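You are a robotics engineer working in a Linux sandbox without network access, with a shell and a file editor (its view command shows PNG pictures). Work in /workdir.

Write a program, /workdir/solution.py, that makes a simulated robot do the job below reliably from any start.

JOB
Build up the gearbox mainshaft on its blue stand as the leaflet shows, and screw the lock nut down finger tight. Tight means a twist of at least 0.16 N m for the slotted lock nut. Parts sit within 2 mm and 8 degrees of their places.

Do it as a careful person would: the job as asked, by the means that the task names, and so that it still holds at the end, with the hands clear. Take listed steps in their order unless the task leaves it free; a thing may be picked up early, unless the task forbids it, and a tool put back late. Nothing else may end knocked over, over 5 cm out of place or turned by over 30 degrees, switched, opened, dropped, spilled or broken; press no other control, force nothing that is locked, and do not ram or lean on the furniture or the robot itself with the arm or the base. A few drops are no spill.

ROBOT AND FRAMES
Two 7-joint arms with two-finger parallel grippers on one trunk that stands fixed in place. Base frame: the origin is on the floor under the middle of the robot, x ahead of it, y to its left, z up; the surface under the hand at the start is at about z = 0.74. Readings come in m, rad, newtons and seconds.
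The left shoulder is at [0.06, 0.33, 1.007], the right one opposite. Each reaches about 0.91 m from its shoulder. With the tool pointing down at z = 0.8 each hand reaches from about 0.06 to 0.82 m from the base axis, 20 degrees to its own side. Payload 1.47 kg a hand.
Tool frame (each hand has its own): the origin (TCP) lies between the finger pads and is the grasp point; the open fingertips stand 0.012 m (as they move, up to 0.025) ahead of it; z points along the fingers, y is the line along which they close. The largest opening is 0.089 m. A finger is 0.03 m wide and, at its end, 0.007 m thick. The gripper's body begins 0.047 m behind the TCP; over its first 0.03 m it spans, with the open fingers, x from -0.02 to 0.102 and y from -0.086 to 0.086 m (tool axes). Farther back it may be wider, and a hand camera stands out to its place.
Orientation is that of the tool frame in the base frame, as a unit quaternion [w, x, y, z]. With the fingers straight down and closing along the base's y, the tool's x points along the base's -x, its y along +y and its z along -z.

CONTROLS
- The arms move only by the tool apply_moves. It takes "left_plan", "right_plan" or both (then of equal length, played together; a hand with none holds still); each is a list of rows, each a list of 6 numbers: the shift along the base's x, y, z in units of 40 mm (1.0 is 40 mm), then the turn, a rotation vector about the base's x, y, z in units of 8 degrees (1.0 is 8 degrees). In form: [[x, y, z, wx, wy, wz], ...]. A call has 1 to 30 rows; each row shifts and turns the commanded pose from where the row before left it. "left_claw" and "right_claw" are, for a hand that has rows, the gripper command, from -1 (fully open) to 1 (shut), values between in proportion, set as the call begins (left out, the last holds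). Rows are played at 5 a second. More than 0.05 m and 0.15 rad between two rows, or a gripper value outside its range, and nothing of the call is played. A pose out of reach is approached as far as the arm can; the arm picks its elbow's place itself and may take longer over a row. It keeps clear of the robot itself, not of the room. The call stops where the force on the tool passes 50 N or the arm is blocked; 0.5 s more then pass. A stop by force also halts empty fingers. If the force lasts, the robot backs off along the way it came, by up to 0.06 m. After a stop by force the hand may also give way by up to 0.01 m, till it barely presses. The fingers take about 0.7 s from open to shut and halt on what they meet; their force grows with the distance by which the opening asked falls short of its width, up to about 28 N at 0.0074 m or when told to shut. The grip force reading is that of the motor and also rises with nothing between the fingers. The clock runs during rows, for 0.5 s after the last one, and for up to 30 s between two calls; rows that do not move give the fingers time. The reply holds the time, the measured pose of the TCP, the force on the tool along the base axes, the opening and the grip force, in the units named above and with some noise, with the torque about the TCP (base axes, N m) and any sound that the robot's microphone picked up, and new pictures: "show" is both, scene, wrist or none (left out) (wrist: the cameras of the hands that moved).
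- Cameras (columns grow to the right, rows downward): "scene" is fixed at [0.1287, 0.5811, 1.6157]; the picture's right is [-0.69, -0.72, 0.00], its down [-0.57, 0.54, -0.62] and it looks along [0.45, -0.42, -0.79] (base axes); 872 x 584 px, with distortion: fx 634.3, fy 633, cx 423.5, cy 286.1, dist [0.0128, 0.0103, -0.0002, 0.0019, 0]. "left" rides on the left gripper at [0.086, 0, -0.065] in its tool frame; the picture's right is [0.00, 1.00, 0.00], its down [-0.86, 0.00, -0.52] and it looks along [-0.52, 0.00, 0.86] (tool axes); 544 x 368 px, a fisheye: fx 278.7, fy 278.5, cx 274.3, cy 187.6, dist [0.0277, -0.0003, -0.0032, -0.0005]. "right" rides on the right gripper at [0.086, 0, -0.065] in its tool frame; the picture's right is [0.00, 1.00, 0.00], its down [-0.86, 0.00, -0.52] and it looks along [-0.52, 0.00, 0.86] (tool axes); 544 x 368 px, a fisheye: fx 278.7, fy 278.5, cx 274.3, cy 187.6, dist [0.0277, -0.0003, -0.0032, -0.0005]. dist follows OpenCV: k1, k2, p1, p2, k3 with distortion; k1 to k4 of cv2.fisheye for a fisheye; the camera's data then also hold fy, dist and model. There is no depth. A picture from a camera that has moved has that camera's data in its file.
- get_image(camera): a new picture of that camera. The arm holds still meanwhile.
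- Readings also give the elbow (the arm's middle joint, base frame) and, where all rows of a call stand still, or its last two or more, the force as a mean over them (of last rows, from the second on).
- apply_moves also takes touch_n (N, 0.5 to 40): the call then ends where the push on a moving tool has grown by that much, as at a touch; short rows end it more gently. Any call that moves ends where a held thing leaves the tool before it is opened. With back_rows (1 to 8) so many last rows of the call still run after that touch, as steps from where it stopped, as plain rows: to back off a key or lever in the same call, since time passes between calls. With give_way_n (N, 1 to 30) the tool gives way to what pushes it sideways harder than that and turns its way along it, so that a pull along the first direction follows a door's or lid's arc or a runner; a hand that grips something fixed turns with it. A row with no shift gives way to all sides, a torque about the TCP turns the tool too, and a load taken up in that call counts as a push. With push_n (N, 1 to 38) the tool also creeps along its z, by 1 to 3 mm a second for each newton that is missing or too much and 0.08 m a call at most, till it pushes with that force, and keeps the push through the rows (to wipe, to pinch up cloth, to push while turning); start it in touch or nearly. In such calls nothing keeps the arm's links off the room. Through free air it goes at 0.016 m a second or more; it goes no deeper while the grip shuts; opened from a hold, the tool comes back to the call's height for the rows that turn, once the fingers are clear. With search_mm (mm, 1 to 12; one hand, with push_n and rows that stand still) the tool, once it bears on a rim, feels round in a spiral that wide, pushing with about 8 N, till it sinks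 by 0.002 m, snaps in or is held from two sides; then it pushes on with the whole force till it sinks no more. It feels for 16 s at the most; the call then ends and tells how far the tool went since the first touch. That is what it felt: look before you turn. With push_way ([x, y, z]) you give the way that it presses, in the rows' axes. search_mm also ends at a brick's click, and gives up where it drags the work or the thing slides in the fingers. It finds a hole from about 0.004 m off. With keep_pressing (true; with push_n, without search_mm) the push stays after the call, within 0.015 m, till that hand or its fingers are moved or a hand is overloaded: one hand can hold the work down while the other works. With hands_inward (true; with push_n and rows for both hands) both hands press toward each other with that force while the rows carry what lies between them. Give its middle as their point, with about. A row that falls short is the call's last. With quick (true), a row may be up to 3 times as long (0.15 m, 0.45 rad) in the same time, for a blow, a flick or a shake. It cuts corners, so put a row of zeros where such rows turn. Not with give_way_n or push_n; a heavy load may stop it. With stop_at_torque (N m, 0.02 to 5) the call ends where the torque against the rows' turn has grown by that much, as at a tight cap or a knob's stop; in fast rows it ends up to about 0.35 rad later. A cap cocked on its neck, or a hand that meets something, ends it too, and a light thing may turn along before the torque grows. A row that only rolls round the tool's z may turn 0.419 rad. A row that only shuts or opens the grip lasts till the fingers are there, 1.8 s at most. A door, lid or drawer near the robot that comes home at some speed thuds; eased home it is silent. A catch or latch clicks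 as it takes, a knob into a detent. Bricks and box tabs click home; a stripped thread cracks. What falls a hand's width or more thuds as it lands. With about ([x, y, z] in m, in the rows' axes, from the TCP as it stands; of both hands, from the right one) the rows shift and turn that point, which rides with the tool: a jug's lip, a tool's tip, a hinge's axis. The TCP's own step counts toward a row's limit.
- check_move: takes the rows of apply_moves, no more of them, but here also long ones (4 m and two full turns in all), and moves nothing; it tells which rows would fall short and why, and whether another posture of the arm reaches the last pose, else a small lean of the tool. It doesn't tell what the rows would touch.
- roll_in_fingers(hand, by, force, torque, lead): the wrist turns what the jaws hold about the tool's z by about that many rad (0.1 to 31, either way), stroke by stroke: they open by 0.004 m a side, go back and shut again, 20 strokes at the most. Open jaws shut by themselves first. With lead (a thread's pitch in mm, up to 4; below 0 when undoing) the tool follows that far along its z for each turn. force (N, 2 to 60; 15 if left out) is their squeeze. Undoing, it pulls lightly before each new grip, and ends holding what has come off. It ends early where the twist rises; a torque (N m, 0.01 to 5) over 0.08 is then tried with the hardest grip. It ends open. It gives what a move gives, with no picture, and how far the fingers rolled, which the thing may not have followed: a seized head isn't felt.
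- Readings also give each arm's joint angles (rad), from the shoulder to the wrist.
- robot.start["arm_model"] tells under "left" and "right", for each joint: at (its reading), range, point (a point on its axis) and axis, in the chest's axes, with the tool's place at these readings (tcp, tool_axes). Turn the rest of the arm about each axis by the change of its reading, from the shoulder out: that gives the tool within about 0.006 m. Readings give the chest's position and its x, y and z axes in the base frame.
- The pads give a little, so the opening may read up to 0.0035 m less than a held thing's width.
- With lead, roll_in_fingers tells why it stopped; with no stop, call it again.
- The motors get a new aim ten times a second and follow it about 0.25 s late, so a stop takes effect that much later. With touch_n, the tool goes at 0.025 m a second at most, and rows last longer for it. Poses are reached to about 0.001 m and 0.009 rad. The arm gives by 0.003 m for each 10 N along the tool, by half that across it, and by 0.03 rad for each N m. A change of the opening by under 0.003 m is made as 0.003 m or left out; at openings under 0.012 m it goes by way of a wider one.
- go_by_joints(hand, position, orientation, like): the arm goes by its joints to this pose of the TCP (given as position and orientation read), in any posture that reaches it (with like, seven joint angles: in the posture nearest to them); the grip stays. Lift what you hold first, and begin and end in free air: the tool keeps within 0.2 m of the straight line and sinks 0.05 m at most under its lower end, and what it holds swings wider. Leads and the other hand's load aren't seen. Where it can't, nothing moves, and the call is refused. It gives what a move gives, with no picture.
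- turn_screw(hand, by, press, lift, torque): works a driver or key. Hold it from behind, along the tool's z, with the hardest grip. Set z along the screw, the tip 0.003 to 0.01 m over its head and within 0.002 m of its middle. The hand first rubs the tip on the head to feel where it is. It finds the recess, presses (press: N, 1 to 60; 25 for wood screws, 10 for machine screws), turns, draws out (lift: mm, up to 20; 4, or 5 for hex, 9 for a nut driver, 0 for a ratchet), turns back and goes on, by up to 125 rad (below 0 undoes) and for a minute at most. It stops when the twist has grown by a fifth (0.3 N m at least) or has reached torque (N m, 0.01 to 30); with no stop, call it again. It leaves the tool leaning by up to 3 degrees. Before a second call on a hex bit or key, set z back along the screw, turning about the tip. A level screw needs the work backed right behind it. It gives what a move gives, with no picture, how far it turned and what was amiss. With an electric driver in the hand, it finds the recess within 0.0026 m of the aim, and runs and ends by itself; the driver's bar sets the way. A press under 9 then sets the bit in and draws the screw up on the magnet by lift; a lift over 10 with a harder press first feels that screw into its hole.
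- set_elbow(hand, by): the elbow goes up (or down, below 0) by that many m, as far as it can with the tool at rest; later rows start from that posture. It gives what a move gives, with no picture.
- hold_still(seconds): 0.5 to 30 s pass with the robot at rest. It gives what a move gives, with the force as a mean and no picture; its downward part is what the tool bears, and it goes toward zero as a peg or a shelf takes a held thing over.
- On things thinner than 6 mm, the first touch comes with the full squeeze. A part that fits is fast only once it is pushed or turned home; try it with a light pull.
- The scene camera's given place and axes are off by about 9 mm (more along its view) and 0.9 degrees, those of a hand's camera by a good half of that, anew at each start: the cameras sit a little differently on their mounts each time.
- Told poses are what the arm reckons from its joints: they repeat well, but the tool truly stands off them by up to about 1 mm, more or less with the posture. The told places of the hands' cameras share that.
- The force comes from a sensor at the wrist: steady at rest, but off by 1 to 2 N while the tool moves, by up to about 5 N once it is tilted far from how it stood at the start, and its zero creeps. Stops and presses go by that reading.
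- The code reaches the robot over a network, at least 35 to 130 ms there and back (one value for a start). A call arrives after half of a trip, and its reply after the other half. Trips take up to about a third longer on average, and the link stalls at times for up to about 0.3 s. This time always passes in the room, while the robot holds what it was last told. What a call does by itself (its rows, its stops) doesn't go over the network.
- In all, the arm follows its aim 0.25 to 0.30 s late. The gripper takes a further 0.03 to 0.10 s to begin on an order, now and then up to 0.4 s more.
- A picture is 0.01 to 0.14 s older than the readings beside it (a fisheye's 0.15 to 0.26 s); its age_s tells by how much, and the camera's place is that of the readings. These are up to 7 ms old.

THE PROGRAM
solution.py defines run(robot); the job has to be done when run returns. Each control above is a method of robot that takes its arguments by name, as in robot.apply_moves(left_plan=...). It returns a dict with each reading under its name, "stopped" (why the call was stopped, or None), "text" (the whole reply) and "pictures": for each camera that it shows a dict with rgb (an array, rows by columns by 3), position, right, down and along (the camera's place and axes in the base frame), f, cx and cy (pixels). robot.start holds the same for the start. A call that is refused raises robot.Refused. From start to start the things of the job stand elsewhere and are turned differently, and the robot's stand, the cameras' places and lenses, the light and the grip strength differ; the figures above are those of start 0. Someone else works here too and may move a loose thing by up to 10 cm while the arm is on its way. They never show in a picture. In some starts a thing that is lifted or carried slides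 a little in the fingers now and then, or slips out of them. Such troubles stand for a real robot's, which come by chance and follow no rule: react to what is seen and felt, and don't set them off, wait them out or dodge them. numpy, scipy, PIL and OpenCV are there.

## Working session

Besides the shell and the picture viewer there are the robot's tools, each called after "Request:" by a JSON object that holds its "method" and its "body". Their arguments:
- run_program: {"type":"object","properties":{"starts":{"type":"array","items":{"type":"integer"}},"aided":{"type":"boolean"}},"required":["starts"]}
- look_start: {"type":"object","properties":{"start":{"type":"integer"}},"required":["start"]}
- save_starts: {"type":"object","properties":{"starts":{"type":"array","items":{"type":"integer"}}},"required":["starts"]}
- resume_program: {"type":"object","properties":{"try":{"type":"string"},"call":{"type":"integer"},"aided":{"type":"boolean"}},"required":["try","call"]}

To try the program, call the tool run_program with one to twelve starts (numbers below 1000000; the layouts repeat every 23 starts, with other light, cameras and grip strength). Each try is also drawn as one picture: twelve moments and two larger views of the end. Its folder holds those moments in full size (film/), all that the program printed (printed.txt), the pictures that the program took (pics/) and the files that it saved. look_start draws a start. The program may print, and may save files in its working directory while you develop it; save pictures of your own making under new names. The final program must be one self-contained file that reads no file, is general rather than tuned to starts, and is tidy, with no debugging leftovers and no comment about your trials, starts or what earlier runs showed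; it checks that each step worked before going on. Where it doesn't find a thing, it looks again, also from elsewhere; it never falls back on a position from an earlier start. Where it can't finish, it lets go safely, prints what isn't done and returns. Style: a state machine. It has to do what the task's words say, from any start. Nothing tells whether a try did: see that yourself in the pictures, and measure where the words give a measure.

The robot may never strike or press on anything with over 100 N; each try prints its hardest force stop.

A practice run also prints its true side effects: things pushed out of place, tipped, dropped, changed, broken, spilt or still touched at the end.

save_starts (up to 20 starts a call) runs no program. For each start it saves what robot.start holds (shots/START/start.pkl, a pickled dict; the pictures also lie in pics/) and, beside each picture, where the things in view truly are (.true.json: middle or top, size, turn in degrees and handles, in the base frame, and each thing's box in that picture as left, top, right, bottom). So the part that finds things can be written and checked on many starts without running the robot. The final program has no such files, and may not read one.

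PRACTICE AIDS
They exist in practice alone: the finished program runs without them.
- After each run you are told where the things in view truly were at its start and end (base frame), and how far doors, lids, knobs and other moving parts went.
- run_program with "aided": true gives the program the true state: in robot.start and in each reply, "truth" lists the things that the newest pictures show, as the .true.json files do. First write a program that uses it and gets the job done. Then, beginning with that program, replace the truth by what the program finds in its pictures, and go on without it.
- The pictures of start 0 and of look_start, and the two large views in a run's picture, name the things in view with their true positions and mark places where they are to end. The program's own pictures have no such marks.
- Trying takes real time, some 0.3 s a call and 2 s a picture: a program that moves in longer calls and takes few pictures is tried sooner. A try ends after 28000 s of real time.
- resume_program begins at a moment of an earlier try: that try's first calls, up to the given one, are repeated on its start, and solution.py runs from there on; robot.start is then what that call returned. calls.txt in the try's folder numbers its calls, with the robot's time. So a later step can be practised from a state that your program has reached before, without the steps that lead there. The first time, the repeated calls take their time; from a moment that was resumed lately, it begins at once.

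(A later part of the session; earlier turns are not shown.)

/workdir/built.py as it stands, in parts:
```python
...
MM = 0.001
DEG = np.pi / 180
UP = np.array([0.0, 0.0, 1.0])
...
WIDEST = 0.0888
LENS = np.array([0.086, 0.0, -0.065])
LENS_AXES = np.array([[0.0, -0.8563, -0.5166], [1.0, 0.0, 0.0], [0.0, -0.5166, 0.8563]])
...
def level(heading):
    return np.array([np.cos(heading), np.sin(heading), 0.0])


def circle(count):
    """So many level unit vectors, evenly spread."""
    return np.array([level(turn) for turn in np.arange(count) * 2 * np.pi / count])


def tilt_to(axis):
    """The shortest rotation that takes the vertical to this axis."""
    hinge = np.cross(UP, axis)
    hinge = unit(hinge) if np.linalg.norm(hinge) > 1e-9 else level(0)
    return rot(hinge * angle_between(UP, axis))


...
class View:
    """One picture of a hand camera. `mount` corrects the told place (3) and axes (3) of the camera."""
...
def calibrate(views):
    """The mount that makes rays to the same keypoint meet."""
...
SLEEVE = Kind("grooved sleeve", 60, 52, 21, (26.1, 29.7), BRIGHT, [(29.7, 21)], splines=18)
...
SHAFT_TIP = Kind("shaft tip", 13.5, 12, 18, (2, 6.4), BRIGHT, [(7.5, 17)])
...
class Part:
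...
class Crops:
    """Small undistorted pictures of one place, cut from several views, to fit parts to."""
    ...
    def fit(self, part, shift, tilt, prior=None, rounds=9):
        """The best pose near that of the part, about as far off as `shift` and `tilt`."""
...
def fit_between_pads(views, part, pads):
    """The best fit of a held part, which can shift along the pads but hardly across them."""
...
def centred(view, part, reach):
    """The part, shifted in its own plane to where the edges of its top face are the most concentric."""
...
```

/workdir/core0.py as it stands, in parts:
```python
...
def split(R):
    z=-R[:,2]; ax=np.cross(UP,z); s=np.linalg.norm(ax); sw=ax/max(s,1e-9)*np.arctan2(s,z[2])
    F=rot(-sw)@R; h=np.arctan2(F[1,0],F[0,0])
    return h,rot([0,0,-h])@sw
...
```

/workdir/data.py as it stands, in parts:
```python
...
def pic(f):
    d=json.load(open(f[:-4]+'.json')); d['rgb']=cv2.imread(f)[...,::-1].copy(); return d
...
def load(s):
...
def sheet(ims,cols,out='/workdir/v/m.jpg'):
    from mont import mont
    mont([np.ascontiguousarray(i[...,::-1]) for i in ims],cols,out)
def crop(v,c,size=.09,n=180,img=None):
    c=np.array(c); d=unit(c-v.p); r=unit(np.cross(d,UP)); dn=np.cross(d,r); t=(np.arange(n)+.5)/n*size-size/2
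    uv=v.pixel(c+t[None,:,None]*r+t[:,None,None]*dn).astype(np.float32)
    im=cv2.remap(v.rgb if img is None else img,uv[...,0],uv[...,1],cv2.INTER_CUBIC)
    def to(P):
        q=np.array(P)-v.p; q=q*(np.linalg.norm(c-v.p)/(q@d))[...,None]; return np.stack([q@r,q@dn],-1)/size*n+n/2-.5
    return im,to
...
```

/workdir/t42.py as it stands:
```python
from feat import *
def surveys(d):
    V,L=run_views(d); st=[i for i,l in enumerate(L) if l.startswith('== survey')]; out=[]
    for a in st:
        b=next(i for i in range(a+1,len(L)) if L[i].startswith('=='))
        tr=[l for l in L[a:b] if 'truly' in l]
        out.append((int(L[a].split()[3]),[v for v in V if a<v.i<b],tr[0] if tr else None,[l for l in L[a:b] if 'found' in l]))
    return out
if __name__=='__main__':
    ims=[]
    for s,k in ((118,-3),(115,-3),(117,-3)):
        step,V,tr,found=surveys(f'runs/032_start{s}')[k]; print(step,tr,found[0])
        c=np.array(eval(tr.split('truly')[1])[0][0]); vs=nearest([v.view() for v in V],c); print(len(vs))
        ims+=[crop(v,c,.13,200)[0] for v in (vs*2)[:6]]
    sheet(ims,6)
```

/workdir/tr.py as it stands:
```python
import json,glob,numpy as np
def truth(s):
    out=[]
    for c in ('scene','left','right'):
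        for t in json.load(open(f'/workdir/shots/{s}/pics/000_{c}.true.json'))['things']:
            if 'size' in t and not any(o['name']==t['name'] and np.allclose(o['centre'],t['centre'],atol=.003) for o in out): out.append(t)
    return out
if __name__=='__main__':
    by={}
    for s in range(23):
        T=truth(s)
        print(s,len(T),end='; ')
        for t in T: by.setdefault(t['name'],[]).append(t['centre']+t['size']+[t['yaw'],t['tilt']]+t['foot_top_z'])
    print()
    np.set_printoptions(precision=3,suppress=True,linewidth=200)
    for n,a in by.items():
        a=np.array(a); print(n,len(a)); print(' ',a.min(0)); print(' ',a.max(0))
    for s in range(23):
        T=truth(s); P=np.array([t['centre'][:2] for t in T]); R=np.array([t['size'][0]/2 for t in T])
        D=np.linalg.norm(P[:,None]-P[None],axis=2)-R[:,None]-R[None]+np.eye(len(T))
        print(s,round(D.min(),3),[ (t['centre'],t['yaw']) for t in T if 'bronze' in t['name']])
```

```bash
cd /workdir; ls runs/059_start366/pics | tail -30; sed -n 440,500p runs/059_start366/calls.txt | cut -c1-200; cat runs/059_start366/printed.txt; cat src/f_fit.py
```

```text
621_left.json
621_left.png
625_left.json
625_left.png
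628_left.json
628_left.png
633_left.json
633_left.png
636_left.json
636_left.png
639_left.json
639_left.png
642_left.json
642_left.png
647_left.json
647_left.png
651_left.json
651_left.png
656_left.json
656_left.png
670_left.json
670_left.png
673_left.json
673_left.png
701_left.json
701_left.png
716_left.json
716_left.png
764_left.json
764_left.png
440 616.0 s hold_still
441 616.0 s get_image
442 617.3 s go_by_joints
443 619.0 s go_by_joints
444 620.1 s go_by_joints
445 621.2 s hold_still
446 621.2 s get_image
447 623.5 s apply_moves
448 624.9 s go_by_joints
449 626.4 s go_by_joints
450 627.8 s go_by_joints
451 628.9 s go_by_joints
452 630.0 s hold_still
453 630.0 s get_image
454 631.3 s apply_moves
455 632.4 s go_by_joints
456 633.4 s apply_moves
457 634.2 s apply_moves
458 636.0 s apply_moves
459 637.7 s apply_moves
460 639.7 s apply_moves
461 640.8 s go_by_joints
462 642.0 s go_by_joints
463 643.2 s go_by_joints
464 644.2 s go_by_joints
465 645.4 s apply_moves
466 646.4 s hold_still
467 646.5 s get_image
468 647.4 s apply_moves
469 648.2 s apply_moves
470 649.0 s apply_moves
471 654.2 s apply_moves
472 655.2 s apply_moves
473 657.0 s apply_moves
474 658.8 s apply_moves
475 660.7 s apply_moves
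476 662.5 s apply_moves
477 664.3 s apply_moves
478 666.6 s apply_moves
479 668.2 s apply_moves
480 669.4 s apply_moves
481 670.3 s apply_moves
482 672.1 s apply_moves
483 672.9 s apply_moves
484 673.7 s apply_moves
485 674.9 s apply_moves
486 676.4 s apply_moves
487 677.6 s apply_moves
488 679.2 s apply_moves
489 681.0 s apply_moves
490 682.0 s apply_moves
491 682.8 s apply_moves
492 684.4 s apply_moves
493 686.1 s apply_moves
494 687.1 s apply_moves
495 688.7 s apply_moves
496 689.6 s go_by_joints
497 690.4 s apply_moves
498 691.4 s apply_moves
499 692.2 s apply_moves
500 693.0 s apply_moves
bronze thrust washer: -0.4 mm from its seat
large needle bearing: -0.1 mm from its seat
large gear: -0.2 mm from its seat
brass synchro ring: -0.3 mm from its seat
splined hub: +0.2 mm from its seat
grooved sleeve: the grooved sleeve slipped out of the fingers
grooved sleeve: +10.8 mm from its seat
grooved sleeve: the fingers did not close on it
grooved sleeve: +11.5 mm from its seat
grooved sleeve: the grooved sleeve slipped out of the fingers
grooved sleeve: -3.6 mm from its seat
brass synchro ring: it is not where it was seen
brass synchro ring: +20.0 mm from its seat
brass synchro ring: the fingers did not close on it
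brass synchro ring: +11.9 mm from its seat
brass synchro ring: the brass synchro ring slipped out of the fingers
brass synchro ring: +12.5 mm from its seat
brass synchro ring: the fingers did not close on it
brass synchro ring: +17.3 mm from its seat
brass synchro ring: the fingers did not close on it
brass synchro ring: +16.7 mm from its seat
brass synchro ring: the fingers did not close on it
Not done: brass synchro ring, small needle bearing, medium gear, black spacer, small gear, ball bearing, steel washer, slotted lock nut
RUN = 4


@dataclass(eq=False)
class Kind:
    """A body of revolution. Sizes are given in mm and kept in m."""
    name: str
    diameter: float
    bore: float
    height: float
    rims: tuple             # radii of the circles on the top face; the first two enclose a plain ring
    colour: tuple           # of that ring, as in View.tones
    skirts: tuple = ()      # radius and depth of lower circles that show on the near side
    teeth: float = 0.0      # how deep they are
    belt: tuple = None      # from and up to which height it has its full diameter
    splines: int = 0

    def __post_init__(self):
        self.belt = MM * np.array(self.belt or (0, self.height))
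        self.diameter, self.bore, self.height = MM * self.diameter, MM * self.bore, MM * self.height
        self.rims, self.skirts = MM * np.array(self.rims), MM * np.array(self.skirts).reshape(-1, 2)
        self.thin, self.tube = self.height < 8 * MM, self.height > 0.7 * self.diameter
        self.edges, self.tangents, self.lengths = self.outline()
        toothed = np.hypot(*self.edges[:2]) > self.diameter / 2 - self.teeth * MM
        self.blur = np.float32(MM * (0.8 + 0.35 * self.teeth * toothed))

    def outline(self):
        """Short runs of edge points, for an eye on the side of +x and the top face at z = 0."""
        runs = []
        arcs = [(r, 0.8 * MM, 8, np.pi) for r in self.rims] + [(r, depth, 4, 1.35) for r, depth in self.skirts]
        for radius, depth, count, half in arcs:
            turn = (np.arange(count * RUN) + 0.5) / (count * RUN) * 2 * half - half
            ring = np.stack([np.cos(turn), np.sin(turn), 0 * turn], 1)
            runs += [(points * radius - UP * depth, np.cross(UP, points), 2 * half * radius / count)
                     for points in ring.reshape(count, RUN, 3)]
        for side in (-1, 1) if len(self.skirts) == 1 else ():
            radius, depth = self.skirts[0]
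            runs.append((np.linspace([0, side * radius, -0.1 * depth], [0, side * radius, -0.9 * depth], RUN),
                         np.tile(UP, (RUN, 1)), depth))
        edges, tangents, lengths = (np.array(column, np.float32) for column in zip(*runs))
        return edges.reshape(-1, 3).T, tangents.reshape(-1, 3).T, lengths


BRIGHT, GREY, BLACK = (0.1, 0.48, -0.06), (-0.25, 0.53, -0.07), (-0.7, 0.53, -0.07)
BRONZE, BRASS, RED = (0.0, -0.44, 0.03), (0.2, -0.15, 0.14), (-0.2, -0.28, -0.38)
THRUST_WASHER = Kind("bronze thrust washer", 48, 26, 3, (12.9, 23.8), BRONZE)
LARGE_NEEDLES = Kind("large needle bearing", 32, 25.5, 26, (12.8, 15.8), BRIGHT, [(15.6, 25.5)])
LARGE_GEAR = Kind("large gear", 65, 32, 26, (16, 20.9), BRIGHT, [(26, 6), (31, 9), (31.5, 25)], 4, belt=(0, 17))
SYNCHRO_RING = Kind("brass synchro ring", 52, 43, 6, (20.7, 25.2), BRASS, teeth=2)
HUB = Kind("splined hub", 50, 25, 16, (12, 24), BLACK, [(24.3, 15.5)], 2, splines=6)
SLEEVE = Kind("grooved sleeve", 60, 52, 21, (26.1, 29.7), BRIGHT, [(29.7, 21)], splines=18)
SMALL_NEEDLES = Kind("small needle bearing", 28, 21.5, 24, (10.5, 13.7), RED, [(13.6, 24)])
MEDIUM_GEAR = Kind("medium gear", 59, 28, 24, (13.9, 27.7), GREY, [(28.5, 15)], 4, belt=(8, 24))
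SPACER = Kind("black spacer", 34, 22, 15, (11, 16.8), BLACK, [(16.7, 15)])
SMALL_GEAR = Kind("small gear", 47, 21, 18, (9.8, 21.7), GREY, [(22.7, 17)], 4, splines=6)
BALL_BEARING = Kind("ball bearing", 40, 17, 12, (12, 16.8, 8.5, 19.7), BLACK)
STEEL_WASHER = Kind("steel washer", 32, 17, 2.5, (8.2, 15.8), BRIGHT)
LOCK_NUT = Kind("slotted lock nut", 32, 16, 12, (8.3, 15.6), BLACK, [(15.5, 12)])
SHAFT_TIP = Kind("shaft tip", 13.5, 12, 18, (2, 6.4), BRIGHT, [(7.5, 17)])

# Only the two gears with a cone look different when they are upside down.
UPSIDE_DOWN = {
    LARGE_GEAR: Kind("large gear", 65, 32, 26, (16, 30.7), GREY, [(31.5, 16)], 4, belt=(9, 26)),
    MEDIUM_GEAR: Kind("medium gear", 59, 28, 24, (14, 20.9), BRIGHT, [(26, 6), (28, 9), (28.5, 23)], 4, belt=(0, 16))}
ONE_WAY_UP = [*UPSIDE_DOWN, *UPSIDE_DOWN.values(), LOCK_NUT]

# The leaflet's order, with the height of each seat over the bench.
STEPS = [(THRUST_WASHER, 0.044), (LARGE_NEEDLES, 0.047), (LARGE_GEAR, 0.047), (SYNCHRO_RING, 0.067), (HUB, 0.073),
         (SLEEVE, 0.0706), (SYNCHRO_RING, 0.089), (SMALL_NEEDLES, 0.089), (MEDIUM_GEAR, 0.089), (SPACER, 0.113),
         (SMALL_GEAR, 0.128), (BALL_BEARING, 0.146), (STEEL_WASHER, 0.158), (LOCK_NUT, 0.1605)]


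def lowest(kind, middles, axes):
    """Height of the lowest point of a part."""
    upright = abs(axes[..., 2])
    aslant = np.sqrt(np.maximum(1 - upright ** 2, 0))
    rim = (kind.height / 2 - kind.belt[0]) * upright + kind.diameter / 2 * aslant
    return middles[..., 2] - np.maximum(rim, kind.height / 2 * upright + (kind.diameter / 2 - kind.belt[0]) * aslant)


def resting(kind, middles, axes):
    """Favours poses in which a part rests on the bench, on a board or, if it is thin, on a peg."""
    low = lowest(kind, middles, axes)
    return -((low - np.clip(low, BENCH - MM, PEG_SEAT if kind.thin else BOARD)) / 0.012) ** 2


@dataclass(eq=False)
class Part:
    kind: Kind
    middle: np.ndarray
    axis: np.ndarray
    score: float = 0.0

    @property
    def foot(self):
        return self.middle - self.axis * self.kind.height / 2

    @property
    def tilt(self):
        return angle_between(self.axis, UP)

    @property
    def lying(self):
        return 60 * DEG < self.tilt < 120 * DEG

    @property
    def low(self):
        return lowest(self.kind, self.middle, self.axis)

    @property
    def lies_flat(self):
        """Whether it is too thin and too low for the fingertips to pass below it."""
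        return self.kind.thin and self.low < BOARD + 4 * MM

    @property
    def gripped(self):
        """The width between the pads, of a part that is given in tool axes."""
        return self.kind.height if abs(self.axis[1]) > 0.7 else self.kind.diameter

    def repeats(self, other):
        return self.kind.name == other.kind.name and np.linalg.norm((self.middle - other.middle)[:2]) < 0.012

    def moved(self, p, R):
        return Part(self.kind, p + R @ self.middle, R @ self.axis, self.score)

    def laid_on(self, ground):
        return self.moved(UP * (ground - self.low), np.eye(3))

    def outline(self):
        ring = circle(12) @ tilt_to(self.axis).T * self.kind.diameter / 2
        return np.vstack([self.foot + ring, self.foot, 2 * self.middle - self.foot + ring])

    def prism(self):
        radius = np.hypot(self.kind.diameter, self.kind.height * min(1, 2.5 * np.sin(self.tilt))) / 2
        return Prism(self.middle, 2 * self.middle[2] - self.low, radius)


def apart(a, b, half):
    """How much two tones differ: from 0 to 1, and 0.5 at a distance of `half`."""
    distance = np.sqrt(((a - b) ** 2) @ np.float32([1, 1.7, 3.8, 0]))
    return distance / (distance + np.float32(half))


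class Crops:
    """Small undistorted pictures of one place, cut from several views, to fit parts to."""
    SIZE, SPAN = 192, 0.11

    def __init__(self, views, place):
        self.eyes, self.scale = np.array([view.p for view in views]), self.SIZE / self.SPAN
        ticks = (np.arange(self.SIZE) - self.SIZE / 2) / self.scale
        lenses, tiles = [], []
        for view in views:
            along = unit(place - view.p)
            right = unit(np.cross(view.R[:, 1], along))
            down = np.cross(along, right)
            tiles.append(view.tones(place + ticks[None, :, None] * right + ticks[:, None, None] * down))
            zoom = np.linalg.norm(place - view.p) * self.scale
            lenses.append([zoom * right + self.SIZE / 2 * along, zoom * down + self.SIZE / 2 * along, along])
        self.lenses, self.sharp = np.array(lenses), np.vstack(tiles)
        self.soft = np.vstack([cv2.GaussianBlur(tile, (0, 0), 0.9 * MM * self.scale) for tile in tiles])

    def sample(self, pixels, soft):
        """Mean tones of each run of pixels, which are indexed by pose, view, coordinate and point."""
        poses, views = pixels.shape[:2]
        columns = pixels[:, :, 0].reshape(poses * views, -1)
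        rows = np.clip(pixels[:, :, 1], 0, self.SIZE - 1) + self.SIZE * np.arange(views, dtype=np.float32)[:, None]
        tones = cv2.remap(self.soft if soft else self.sharp, columns, rows.reshape(columns.shape), cv2.INTER_LINEAR)
        runs = cv2.resize(tones, (tones.shape[1] // RUN, len(tones)), interpolation=cv2.INTER_AREA)
        return runs.reshape(poses, views, -1, 4)

    def edges(self, kind, middles, axes, soft=False):
        """Tones outside and inside each run of edge points, whether the run shows, and the tones of the face."""
        to_eye = self.eyes - middles[:, None]
        up = axes[:, None] * np.sign((to_eye * axes[:, None]).sum(-1, keepdims=True))
        aside = unit(np.cross(up, to_eye))
        frame = (self.lenses @ np.stack([np.cross(aside, up), aside, up], -1)).astype(np.float32)
        origin = (self.lenses @ (up * kind.height / 2 - to_eye)[..., None]).astype(np.float32)
        points, tangents = frame @ kind.edges + origin, frame @ kind.tangents
        pixels = points[:, :, :2] / points[:, :, 2:]
        tangents = tangents[:, :, :2] - pixels * tangents[:, :, 2:]
        normals = np.stack([-tangents[:, :, 1], tangents[:, :, 0]], 2)
        normals *= (kind.blur + np.float32(0.6 * MM * soft)) * np.float32(self.scale) / np.sqrt(
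            normals[:, :, :1] ** 2 + normals[:, :, 1:] ** 2 + np.float32(1e-6))
        outer, inner = self.sample(pixels + normals, soft), self.sample(pixels - normals, soft)
        face = self.sample((pixels[..., :8 * RUN] + pixels[..., 8 * RUN:16 * RUN]) / 2, soft)
        weight = (face[..., 3:] > 0.95) + np.float32(1e-4)
        face = (face * weight).sum(2, keepdims=True) / weight.sum(2, keepdims=True)
        return outer, inner, np.minimum(outer[..., 3], inner[..., 3]) > 0.95, face

    def match(self, kind, middles, axes, soft):
        """How well the outline of this kind lies on edges in the pictures, at each pose."""
        outer, inner, shown, face = self.edges(kind, middles, axes, soft)
        evidence = apart(outer, inner, 0.4) - np.float32(0.25)
        plain = apart(outer[:, :, :16], face, 0.4) - apart(inner[:, :, :16], face, 0.4)
        evidence[..., :16] += plain * np.repeat(np.float32([-0.6, 0.6]), 8)
        strange = (((face[:, :, 0, :3] - kind.colour) / [0.5, 0.14, 0.06]) ** 2).sum(-1)
        return ((evidence * shown) @ kind.lengths / kind.lengths.sum() - 0.25 * strange / (strange + 8)).mean(1)

    def ribs(self, part):
        """How plainly the wall of a part shows stripes along its axis, as the rollers of a needle bearing do."""
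        aside = unit(np.cross(part.axis, self.eyes - part.middle))[:, None, None]
        turn, along = np.meshgrid(np.linspace(-0.85, 0.85, 28), np.linspace(-0.34, 0.34, 4 * RUN), indexing="ij")
        wall = np.cos(turn)[..., None] * np.cross(aside, part.axis) + np.sin(turn)[..., None] * aside
        points = part.middle + wall * part.kind.diameter / 2 + along[..., None] * part.kind.height * part.axis
        pixels = self.lenses @ (points.reshape(len(aside), -1, 3) - self.eyes[:, None]).transpose(0, 2, 1)
        shade = self.sample(np.float32(pixels[None, :, :2] / pixels[None, :, 2:]), False)[..., 0].reshape(-1, 28, 4)
        stripes = shade[:, 4:] + shade[:, :-4] - 2 * shade[:, 2:-2]
        even, uneven = stripes.mean(2).std(1), stripes.std(2).mean(1)
        return np.mean(even / (even + uneven + 0.1))

    def judge(self, part):
        """How surely the part is of its kind: whole rims, a plain face of the right colour, walls below it."""
        kind, count = part.kind, 8 * len(part.kind.rims)
        outer, inner, shown, face = (tones[0] for tones in self.edges(kind, part.middle[None], part.axis[None]))
        contrast = np.where(shown, apart(outer, inner, 0.15), 0.4)
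        rims = np.sort(contrast[:, :count].reshape(len(shown), -1, 8))[..., :3].mean()
        walls = contrast[:, count:].mean() - 0.6 if len(kind.skirts) else 0
        rough = np.where(shown[:, :16], apart(np.hstack([outer[:, :8], inner[:, 8:16]]), face, 0.15), 0.5).mean()
        strange = (((np.median(face[:, 0, :3], 0) - kind.colour) / [0.4, 0.12, 0.05]) ** 2).sum()
        rollers = 1.3 * (self.ribs(part) - 0.3) if part.lying and kind.tube else 0
        return rims - 1.5 * max(0.3 - rims, 0) - rough + 0.6 * walls - 0.16 * np.log1p(strange) + rollers

    def fit(self, part, shift, tilt, prior=None, rounds=9):
        """The best pose near that of the part, about as far off as `shift` and `tilt`."""
        across = tilt_to(part.axis)[:, :2].T

        def poses(trials):
            axes = unit(part.axis + trials[..., 3:] @ across)
            return part.middle + trials[..., :3] + (part.axis - axes) * part.kind.height / 2, axes

        def score(trials, soft):
            return self.match(part.kind, *poses(trials), soft) + (prior(part.kind, *poses(trials)) if prior else 0)

        value, best = maximise(score, [*np.broadcast_to(shift, 3), tilt, tilt], rounds)
        return Part(part.kind, *poses(best), value)

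    def best_pose(self, kind, place, fallen):
        """The best fit for a part of this kind that stands, leans or, if it is a tube or has fallen, lies here."""
        guesses = [(BENCH + 0.005 + kind.height / 2, UP, 0.004, 0.17)]
        if kind.thin:
            guesses += [(PEG_SEAT + kind.height / 2, UP, (0.007, 0.007, 0.001), 0.01)]
        elif kind.tube or fallen:
            guesses += [(BENCH + 0.003 + kind.diameter / 2, axis, 0.004, 0.2) for axis in circle(8)[:4]]
        return max((self.fit(Part(kind, np.array([*place[:2], z]), axis), shift, tilt, resting)
                    for z, axis, shift, tilt in guesses), key=lambda part: part.score)

    def search(self, kind, place, fallen):
        """The best fit near the place. The edge of its cone tells which way up a gear is."""
        found = self.best_pose(kind, place, fallen)
        if kind not in UPSIDE_DOWN:
            return found
        coned, flat = sorted((found, self.best_pose(UPSIDE_DOWN[kind], place, fallen)), key=lambda p: p.kind.rims[1])
        best = max(coned, flat, key=lambda part: part.score)
        outer, inner, shown, _ = self.edges(coned.kind, best.middle[None], best.axis[None])
        return coned if np.median(np.where(shown, apart(outer, inner, 0.15), 0.3)[..., 8:16]) > 0.3 else flat


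def fit_between_pads(views, part, pads):
    """The best fit of a held part, which can shift along the pads but hardly across them."""
    def between(kind, middles, axes):
        return -(((middles - part.middle) @ pads) / 0.008) ** 2

    crops = Crops(views, part.middle)
    return max((crops.fit(part, (shift, shift, 1e-5), 1e-4, between) for shift in (0.001, 0.004)),
               key=lambda fit: fit.score)


def centred(view, part, reach):
    """The part, shifted in its own plane to where the edges of its top face are the most concentric."""
    kind, cell = part.kind, 0.25 * MM
    across, half = tilt_to(part.axis)[:, :2].T, int((kind.diameter / 2 + 4 * reach) / cell)
    cells = np.moveaxis(np.indices((2 * half + 1, 2 * half + 1)), 0, -1) - half
    face = view.tones(part.middle + part.axis * kind.height / 2 + cell * cells @ across)
    dx, dy = np.gradient(cv2.GaussianBlur(face[..., :3] * np.float32([1, 1.3, 2]), (0, 0), 1.2), axis=(0, 1))
    slopes = np.dstack([(dx * dx).sum(2), 2 * (dx * dy).sum(2), (dy * dy).sum(2), face[..., 3]])
    c, s = np.float32(circle(96)[:, :2]).T
    radii = np.arange(kind.bore / 2 - MM, kind.diameter / 2 + 1.2 * MM, cell)[:, None]

    def score(trials, _):
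        x, y = (np.float32(half + (trials[:, k, None, None] + radii * way) / cell).reshape(-1, len(way))
                for k, way in enumerate((c, s)))
        xx, xy, yy, shown = np.moveaxis(cv2.remap(slopes, y, x, cv2.INTER_LINEAR), -1, 0)
        edge = np.sqrt(np.maximum(xx * c * c + xy * c * s + yy * s * s, 0))
        rings = (edge / (edge + 0.05) * shown).sum(1) / (shown.sum(1) + 8)
        return (rings.reshape(len(trials), -1) ** 3).mean(1)

    return part.moved(maximise(score, [reach, reach], 7, 60)[1] @ across, np.eye(3))
```

View /workdir/runs/059_start366/pics/511_left.png

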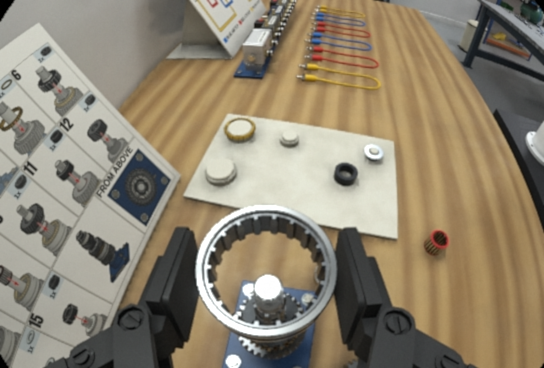

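```bash
cd /workdir; ls runs | tail -8; for d in runs/06[012]*; do echo $d; ls $d; cat $d/printed.txt | tail -20; done; cat stub.py; cat t56.py t55.py | head -120
```

```text
059_start357
059_start360
059_start362
059_start366
059_start369
060_start366
061_start366
062_start366
runs/060_start366
calls.txt
film
film.png
pics
printed.txt
solution.py
None [0.6388 0.0863 0.9534] w 0.0598 lean 68.2387432022777 y [-0.9836 -0.1805 -0.0002] [0.2, -0.2, -1.5] {'name': 'grooved sleeve', 'centre': [0.641, 0.074, 0.939], 'size': [0.06, 0.059, 0.021], 'yaw': 173.0, 'tilt': 0, 'foot_top_z': [0.928, 0.949]} in tool [-0.0087  0.0001  0.0169]
runs/061_start366
calls.txt
film
film.png
pics
printed.txt
solution.py
stopped in row 2 (left hand): the force on the tool changed by as much as was asked; the commanded pose now lies on the row's line, as far along as the tool got [0.639  0.0859 0.8524] w 0.0598 lean 68.35280546286346 y [-0.9832 -0.1824 -0.0004] [0.6, -0.1, -1.0] {'name': 'grooved sleeve', 'centre': [0.641, 0.073, 0.838], 'size': [0.06, 0.059, 0.021], 'yaw': 173.0, 'tilt': 3, 'foot_top_z': [0.825, 0.851]} in tool [-0.0086  0.0004  0.0174]
runs/062_start366
calls.txt
film
film.png
pics
printed.txt
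solution.py
None [0.6364 0.0852 0.8386] w 0.0605 lean 68.62077592752091 y [-0.9362 -0.3515  0.0059] [-3.5, 4.2, 14.1] {'name': 'grooved sleeve', 'centre': [0.642, 0.07, 0.833], 'size': [0.06, 0.059, 0.021], 'yaw': -176.0, 'tilt': 26, 'foot_top_z': [0.808, 0.858]} in tool [0.0007 0.0001 0.0171]
import sys
sys.path.insert(0,'/workdir')
from dev import run
"""Sweeps until a lying part can be gripped."""
from bc import *
L,step=int(sys.argv[1]),int(sys.argv[2])
j=job(L); j.step=step
for k in ALL[:step+1]:
    j.bench.parts.remove(min((p for p in j.bench.parts if p.kind is k),key=lambda p:np.linalg.norm(p.middle-j.tip)))
for dy in np.arange(-.2,.21,.04):
    y=j.tip[1]+dy; row=[]
    for back in (0.003,.03):
      s=''
      for yaw in (0,45,90,135):
        p=Part(j.kind,np.array([.9,y,0.8]),level(yaw*DEG)); p=p.laid_on(BENCH); room=j.room(p)
        while room.clearance(p.middle)<j.kind.diameter/2+back-.004 and p.middle[0]>.7: p.middle[0]-=.002
        x=p.middle[0]
        if x<.71: s+=' '; continue
        for n in range(7):
            if plan_grasp(j.left,p,room,j.suits) or plan_grasp(j.right,p,room,can_stand): s+=str(n); break
            try: g,sh=plan_drag(j.left,p,room)
            except Trouble: s+='X' if n==0 else 'x'; break
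            p.middle=p.middle+unit(sh)*.05
        else: s+='-'
      row.append(f'{x:.2f} {s}')
    print(f'{dy:5.2f}',' | '.join(row),flush=True)
from bc import *
j=job(7); j.step=7
for k in ALL[:8]:
    j.bench.parts.remove(min((p for p in j.bench.parts if p.kind is k),key=lambda p:np.linalg.norm(p.middle-j.tip)))
p=Part(j.kind,np.array([.814,.089,.754]),level(-2*DEG)); room=j.room(p)
print('tall',look_up(j.bench.tall,np.array([[x,.089] for x in (.8,.81,.82,.83,.84)])), [c.middle for c in j.bench.clutter if np.linalg.norm(c.middle-p.middle[:2])<.1])
for R,held,cost in holds(p):
    if len(R)>1: continue
    P=p.middle-R@held.middle; pts=placed(np.vstack([gripper_points(held.gripped+.008),*finger_points(held.gripped)]),P,R)
    o=[]
    for h in (j.left,j.right):
        q,s=h.arm.postures(P,R); o+=[round(float(s[0]),2),round(float(h.arm_gaps(q,room)[0]),3)]
    print(round(cost,1),R[0][:,2].round(2),R[0][:,0].round(1),'clear',room.clearance(pts).min().round(4),'low',(pts[...,2].min()-BENCH).round(4),o)
```

```bash
cd /workdir; grep -l "fit_between_pads\|centred" *.py; cat bc.py | head -60; cat rl.py; ls runs/059_start366; cat runs/059_start366/pics/511_left.json; cat src/e_view.py
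```

```text
built.py
built_040.py
built_043.py
built_047.py
built_059.py
e4.py
p1.py
solution.py
t21.py
t26.py
t52.py
v1.py
w7.py
w8.py
"""Cached benches per layout, and a Job without a robot."""
from feat import *
BY={k.name:k for k in KN}
def bench(layout):
    f=f'cache/bn{layout}.pkl'
    if not os.path.exists(f):
        d=[d for d in dirs() if int(d.split('start')[-1])%23==layout][-1]
        vs=first_survey(d); B=Bench(vs); find(B,vs,0); D=dict(B.__dict__); D['parts']=[(p.kind.name,p.middle,p.axis) for p in B.parts]
        pickle.dump(D,open(f,'wb'))
    B=Bench.__new__(Bench); B.__dict__=pickle.load(open(f,'rb')); B.parts=[Part(BY[n],m,a) for n,m,a in B.parts]; B.bare_pegs=[]; B.mistakes=[]; return B
class Fake:
    start=pickle.load(open('shots/115/start.pkl','rb'))
def job(layout):
    j=Job(Fake); j.bench=bench(layout); j.tip=np.array([*j.bench.plate.middle,BENCH+SHAFT_HEIGHT]); j.heading=j.choose_heading(); return j
if __name__=='__main__':
    for L in STARTS[int(sys.argv[1])::2]:
        j=job(L); out=[]
        for j.step in range(14):
            p=min((p for p in j.bench.parts if p.kind is j.kind),key=lambda p:np.linalg.norm(p.middle-j.tip))
            g,sl=j.bench.ground(p)
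            q=p
            if p.tilt<sl: q=Part(p.kind,p.middle,UP).laid_on(g)
            room=j.room(p); gr=plan_grasp(j.left,q,room,j.suits); s='L'
            if not gr: gr=plan_grasp(j.right,q,room,can_stand); s='R'
            out.append(f'{s}{gr.cost:.1f}' if gr else 'NONE'); j.bench.parts.remove(p)
        print(L,' '.join(out),flush=True)
"""Helpers to load pictures of a dev run."""
from data import *
import re
def run_views(d):
    """All left views of a run, calibrated on the first 13, with the log text before each."""
    fs=sorted(glob.glob(d+'/pics/*left.png'),key=lambda f:int(f.split('/')[-1].split('_')[0]))[1:]
    L=open(d+'/log.txt').read().split('\n'); idx=[i for i,l in enumerate(L) if ' image left' in l]
    cf=d+'/mount.pkl'
    if not os.path.exists(cf):
        n=sum(i<[k for k,l in enumerate(L) if l.startswith('   found')][0] for i in idx)
        pickle.dump(calibrate([View(pic(f),np.zeros(6),WIDEST) for f in fs[:n]]),open(cf,'wb'))
    m=pickle.load(open(cf,'rb'))
    class Lazy:
        def __init__(s,f,i):
            s.f,s.i=f,i; s.before=L[max(0,i-3):i]; s.after=L[i+1:i+4]; s.state=[l for l in L[:i] if l.startswith('==')][-1]
        def view(s): return View(pic(s.f),m,float(re.findall(r' w=([0-9.]+)',L[s.i-1])[0]))
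    return [Lazy(f,i) for f,i in zip(fs,idx)],L
def vec(s): return np.array([float(x) for x in s.split()])
def ring(im,to,c,r,col,axis=UP):
    P=np.array([level(t) for t in np.arange(24)*15*DEG])@tilt_to(axis).T*r+c
    for q in to(P): cv2.circle(im,(int(q[0]*16),int(q[1]*16)),14,col,-1,cv2.LINE_AA,4)
calls.txt
film
film.png
pics
printed.txt
solution.py
{"position": [0.6329, 0.1184, 1.0571], "right": [-0.9852, -0.1715, -0.002], "down": [-0.1355, 0.7853, -0.604], "along": [0.1051, -0.5948, -0.797], "f": 278.7, "cx": 274.3, "cy": 187.6, "fy": 278.5, "dist": [0.0277, -0.0003, -0.0032, -0.0005], "model": "fisheye", "age_s": 0.202}def to_tones(rgb):
    """Brightness, blueness and greenness, all on a log scale."""
    red, green, blue = np.log(rgb + np.float32(12)).transpose(2, 0, 1)
    return np.dstack([(red + green + blue) / 3, blue - red, green - (red + blue) / 2])


class View:
    """One picture of a hand camera. `mount` corrects the told place (3) and axes (3) of the camera."""

    def __init__(self, picture, mount, width):
        self.rgb = np.ascontiguousarray(picture["rgb"])
        self.told_p = np.array(picture["position"], float)
        self.told_R = rot(rotvec(np.array([picture["right"], picture["down"], picture["along"]]).T))
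        self.focal = np.array([picture["f"], picture["fy"]])
        self.middle = np.array([picture["cx"], picture["cy"]])
        self.bend = np.array([*picture["dist"][3::-1], 1.0])
        self.width = width
        tones = to_tones(self.rgb[::4, ::4]).reshape(-1, 3)
        self.wood = np.median(tones[tones[:, 1] < np.percentile(tones[:, 1], 12) + 0.17], 0)
        self.remount(mount)

    def remount(self, mount):
        self.p, self.R = self.told_p + self.told_R @ mount[:3], self.told_R @ rot(mount[3:])
        rows, columns = np.indices(self.rgb.shape[:2])
        free = (np.hypot(columns - self.middle[0], rows - self.middle[1]) < 1.06 * self.focal[0]).astype(np.uint8)
        for finger in finger_points(self.width):
            outline = self.pixel((finger - LENS) @ LENS_AXES @ self.told_R.T + self.told_p)
            cv2.fillConvexPoly(free, cv2.convexHull(outline.astype(np.int32)), 0)
        self.free = cv2.erode(free, np.ones((7, 7), np.uint8), borderValue=0)

    def tones(self, points):
        """Tones at a grid of points, less those of the wooden bench, and whether the picture shows the points."""
        pixels = self.pixel(points).astype(np.float32)
        return np.dstack([to_tones(cv2.remap(self.rgb, pixels, None, cv2.INTER_CUBIC)) - self.wood,
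                          cv2.remap(self.free, pixels, None, cv2.INTER_NEAREST)])

    def shows(self, place, radius=0.02):
        return self.tones(place + radius * circle(6)[None])[..., 3].all()

    def pixel(self, points):
        local = (points - self.p) @ self.R
        aside = np.hypot(local[..., 0], local[..., 1]) + 1e-12
        angle = np.arctan2(aside, local[..., 2])
        bent = angle * np.polyval(self.bend, angle ** 2)
        return local[..., :2] * (bent / aside)[..., None] * self.focal + self.middle

    def ray(self, pixels):
        """Directions, in camera axes, in which these pixels look."""
        flat = (pixels - self.middle) / self.focal
        angle = bent = np.linalg.norm(flat, axis=-1, keepdims=True)
        for _ in range(8):
            angle = bent / np.polyval(self.bend, angle ** 2)
        return np.concatenate([unit(flat) * np.sin(angle), np.cos(angle)], -1)

    def keypoints(self):
        """Rays to the keypoints, and their looks. They are sought strip by strip, which needs little memory."""
        grey = cv2.resize(cv2.cvtColor(self.rgb, cv2.COLOR_RGB2GRAY), None, fx=2, fy=2, interpolation=cv2.INTER_CUBIC)
        free = cv2.resize(self.free, None, fx=2, fy=2)
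        finder = cv2.SIFT_create(700, contrastThreshold=0.01, enable_precise_upscale=True)
        pixels, looks = [], []
        for left in range(0, grey.shape[1], 224):
            strip = np.s_[:, max(left - 48, 0):left + 272]
            columns = np.arange(grey.shape[1])[strip[1]]
            points, found = finder.detectAndCompute(grey[strip], free[strip] * (columns // 224 == left // 224))
            pixels += [(point.pt[0] + columns[0], point.pt[1]) for point in points]
            looks += list(found) if points else []
        return self.ray(np.array(pixels) / 2 - 0.25), np.sqrt(looks / np.sum(looks, 1, keepdims=True))


def nearest(views, place, room):
    """The views that show a place with nothing in the way, the closest first."""
    views = [view for view in views if view.shows(place) and room.sight(place, unit(view.p - place)) > 0]
    return sorted(views, key=lambda view: np.linalg.norm(view.p - place))


def calibrate(views):
    """The mount that makes rays to the same keypoint meet."""
    features = [view.keypoints() for view in views]
    matches = []
    for i in range(len(views)):
        for j in range(i + 1, len(views)):
            likeness = features[i][1] @ features[j][1].T
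            rows, best = np.arange(len(likeness)), likeness.argmax(1)
            second, first = np.sqrt(np.maximum(1 - np.partition(likeness, -2, 1)[:, -2:], 0)).T
            good = (first < 0.8 * second) & (likeness.argmax(0)[best] == rows)
            matches += [(i, j, *features[i][0][k], *features[j][0][best[k]]) for k in rows[good]]
    matches = np.array(matches)
    one, other = matches[:, :2].astype(int).T

    def meet(mount):
        R = np.array([view.told_R @ rot(mount[3:]) for view in views])
        p = np.array([view.told_p + view.told_R @ mount[:3] for view in views])
        a, b = np.einsum("nij,nj->ni", R[one], matches[:, 2:5]), np.einsum("nij,nj->ni", R[other], matches[:, 5:])
        base, normal = p[other] - p[one], np.cross(a, b)
        sine = np.linalg.norm(normal, axis=1)
        s, t = ((np.cross(base, ray) * normal).sum(1) / sine ** 2 for ray in (b, a))
        miss = (base * normal).sum(1) / sine / np.hypot(s, t) * views[0].focal[0]
        return miss, p[one] + a * s[:, None], (np.minimum(s, t) > 0.1) & (sine > 0.1)

    mount = np.zeros(6)
    for gate, scale in ((25, 4), (6, 1), (2, 0.4), (1.2, 0.3)):
        miss, places, ahead = meet(mount)
        use = ahead & (abs(miss) < gate) & (abs(places[:, 2] - BENCH - 0.14) < 0.18) & (places[:, 0] < 1.1)
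        if use.sum() < 60:
            raise Trouble("too few keypoints to calibrate the camera")
        mount = least_squares(lambda x: meet(x)[0][use], mount, loss="cauchy", f_scale=scale,
                              x_scale=[MM] * 3 + [0.003] * 3).x
    return mount
```

```bash
cd /workdir; cat t52.py; head -40 data.py; ls runs/059_start366/pics | sort -n | grep png | tr '\n' ' '
```

```text
from t42 import *
V,L=run_views('runs/033_start126'); ims=[]; c=np.array([.756,-.165,.761])
for v in V:
    if v.state.startswith(('== locate step 6','== pick step 6')) and int(v.state.split('attempts')[1].split()[0])<3:
        w=v.view(); im,to=crop(w,c,.09,200); cr=Crops([w],c); p=cr.fit(Part(SYNCHRO_RING,c,UP),(.003,.003,1e-5),1e-4); t=Part(SYNCHRO_RING,c,UP)
        print(v.state[:40],(p.middle-c)*1e3,round(p.score,2),'true',cr.match(SYNCHRO_RING,c[None],UP[None],False),round(cr.judge(t),2),round(np.linalg.norm(w.p-c),2),(centred(w,t,2*MM).middle-c)*1e3)
        ring(im,to,c+.003*UP,.026,(255,0,0)); ims.append(im)
sheet(ims,6)
from built import *
import glob,json,pickle,os,sys,time
from tr import truth
np.set_printoptions(precision=3,suppress=True,linewidth=170)
def pic(f):
    d=json.load(open(f[:-4]+'.json')); d['rgb']=cv2.imread(f)[...,::-1].copy(); return d
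def rundir(s): return sorted(glob.glob(f'/workdir/runs/01[89]_start{s}'))[-1]
NAMES=['washer','needle','gear','ring','hub','sleeve','spacer','bearing','nut']
def load(s):
    d=rundir(s); fs=sorted(glob.glob(d+'/pics/*left.png'))[1:]; log=json.load(open(d+'/log.json')); del fs[13]; assert len(fs)==len(log)
    cf=f'/workdir/cache/cal{s}.pkl'
    if not os.path.exists(cf):
        vs=[View(pic(f),np.zeros(6),WIDEST) for f,l in zip(fs,log) if l['tag']=='survey']
        t=time.process_time(); m,P=calibrate(vs); pickle.dump((m,P),open(cf,'wb'))
        m2,_=calibrate(vs[::2]); m3,_=calibrate(vs[1::2])
        print(s,len(P),round(time.process_time()-t,1),(m[:3]*1e3).round(1),(m[3:]/DEG).round(2),((m2-m3)[:3]*1e3).round(1),((m2-m3)[3:]/DEG).round(2))
    m,P=pickle.load(open(cf,'rb'))
    vs=[View(pic(f),m,WIDEST) for f in fs]
    for v,l,f in zip(vs,log,fs): v.tag=l['tag']; v.truth=l['truth']; v.file=f
    survey=[v for v in vs if v.tag=='survey']; T={}
    for v in survey:
        for t in v.truth:
            if 'size' in t: T[t['name']+str(np.round(t['centre'],2))]=t
    parts=[t for t in T.values() if any(n in t['name'] for n in NAMES)]
    for t in parts: t['views']=[v for v in vs if v.tag==t['name']+str(t['centre'])]
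    return dict(survey=survey,parts=parts,others=[t for t in T.values() if 'views' not in t],P=P,mount=m)
STARTS=[s for s in range(23) if s!=20]
def sheet(ims,cols,out='/workdir/v/m.jpg'):
    from mont import mont
    mont([np.ascontiguousarray(i[...,::-1]) for i in ims],cols,out)
def crop(v,c,size=.09,n=180,img=None):
    c=np.array(c); d=unit(c-v.p); r=unit(np.cross(d,UP)); dn=np.cross(d,r); t=(np.arange(n)+.5)/n*size-size/2
    uv=v.pixel(c+t[None,:,None]*r+t[:,None,None]*dn).astype(np.float32)
    im=cv2.remap(v.rgb if img is None else img,uv[...,0],uv[...,1],cv2.INTER_CUBIC)
    def to(P):
        q=np.array(P)-v.p; q=q*(np.linalg.norm(c-v.p)/(q@d))[...,None]; return np.stack([q@r,q@dn],-1)/size*n+n/2-.5
    return im,to
if __name__=='__main__':
    for s in STARTS[int(sys.argv[1])::2]: load(s)
000_left.png 000_right.png 000_scene.png 013_left.png 017_left.png 020_left.png 025_left.png 030_left.png 035_left.png 039_left.png 044_left.png 048_left.png 055_left.png 059_left.png 062_left.png 066_left.png 070_left.png 075_left.png 078_left.png 099_left.png 104_left.png 110_left.png 125_left.png 149_left.png 152_left.png 157_left.png 173_left.png 189_left.png 192_left.png 196_left.png 209_left.png 230_left.png 233_left.png 241_left.png 258_left.png 276_left.png 280_left.png 284_left.png 298_left.png 322_left.png 325_left.png 346_left.png 349_left.png 352_left.png 357_left.png 361_left.png 365_left.png 369_left.png 373_left.png 376_left.png 382_left.png 385_left.png 388_left.png 391_left.png 395_left.png 402_left.png 406_left.png 411_left.png 429_left.png 432_left.png 435_left.png 439_left.png 443_left.png 448_left.png 452_left.png 456_left.png 459_left.png 465_left.png 468_left.png 471_left.png 475_left.png 479_left.png 484_left.png 489_left.png 497_left.png 511_left.png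 558_left.png 584_left.png 588_left.png 598_left.png 601_left.png 604_left.png 609_left.png 613_left.png 617_left.png 621_left.png 625_left.png 628_left.png 633_left.png 636_left.png 639_left.png 642_left.png 647_left.png 651_left.png 656_left.png 670_left.png 673_left.png 701_left.png 716_left.png 764_left.png 
```

```bash
cd /workdir; cat > t57.py <<'E'
from data import *
d='runs/059_start366/pics/'
fs=sorted(glob.glob(d+'*left.png'),key=lambda f:int(f.split('/')[-1].split('_')[0]))[1:15]
cf='cache/m366.pkl'
if not os.path.exists(cf): pickle.dump(calibrate([View(pic(f),np.zeros(6),WIDEST) for f in fs]),open(cf,'wb'))
m=pickle.load(open(cf,'rb')); print(m)
def ring(im,to,c,r,col,axis=UP):
    P=np.array([level(t) for t in np.arange(24)*15*DEG])@tilt_to(axis).T*r+c
    for q in to(P): cv2.circle(im,(int(q[0]*16),int(q[1]*16)),20,col,-1,cv2.LINE_AA,4)
v=View(pic(d+'511_left.png'),m,0.0598)
R=v.told_R@LENS_AXES.T; p=v.told_p-R@LENS; print('tcp',p,R[:,2])
true=p+R@np.array([-0.0087,0.0001,0.0169]); print('true',true.round(4))
ims=[]
for dz in (-.004,-.002,0,.002,.004):
    b=Part(SLEEVE,true+dz*UP,UP)
    f=fit_between_pads([v],b,R[:,1]); c=centred(v,f,MM)
    print(dz,(f.middle-true)*1e3,round(f.score,3),(c.middle-true)*1e3)
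    im,to=crop(v,true,.09,400); ring(im,to,c.middle+UP*.0105,.0297,(255,0,0)); ring(im,to,c.middle+UP*.0105,.0261,(0,255,0));ims.append(im)
cr=Crops([v],true)
f=cr.fit(Part(SLEEVE,true,UP),.003,1e-4); print('free',(f.middle-true)*1e3,f.score)
for n in ('078','099'):
    w=View(pic(d+n+'_left.png'),m,WIDEST); tip=Part(SHAFT_TIP,np.array([.64,.077,.9165])-UP*SHAFT_TIP.height/2,UP)
    print(n,w.p,centred(w,tip,2.5*MM).middle.round(4))
print('tip in 511',centred(v,tip,2.5*MM).middle.round(4))
sheet(ims,3)
E
python3 t57.py
```

```text
[ 0.005  0.003 -0.001  0.002 -0.005 -0.001]
tcp [0.638 0.09  0.953] [ 0.16  -0.915 -0.37 ]
true [0.64  0.078 0.939]
-0.004 [ 0.083  1.343 -3.994] 0.185 [-0.985  2.225 -3.994]
-0.002 [-0.108 -0.156 -1.995] 0.163 [-0.485  0.527 -1.995]
0 [-0.335  0.436 -0.009] 0.216 [-2.743  4.33  -0.01 ]
0.002 [-0.403  1.138  1.978] 0.172 [-2.452  5.265  1.978]
0.004 [-0.116  1.08   4.026] 0.117 [-2.267  5.475  4.027]
free [-1.757 -2.093 -8.106] 0.18195797995548235
078 [0.634 0.081 1.063] [0.639 0.078 0.907]
099 [ 0.611 -0.122  0.924] [0.64  0.077 0.907]
tip in 511 [0.639 0.079 0.907]
```

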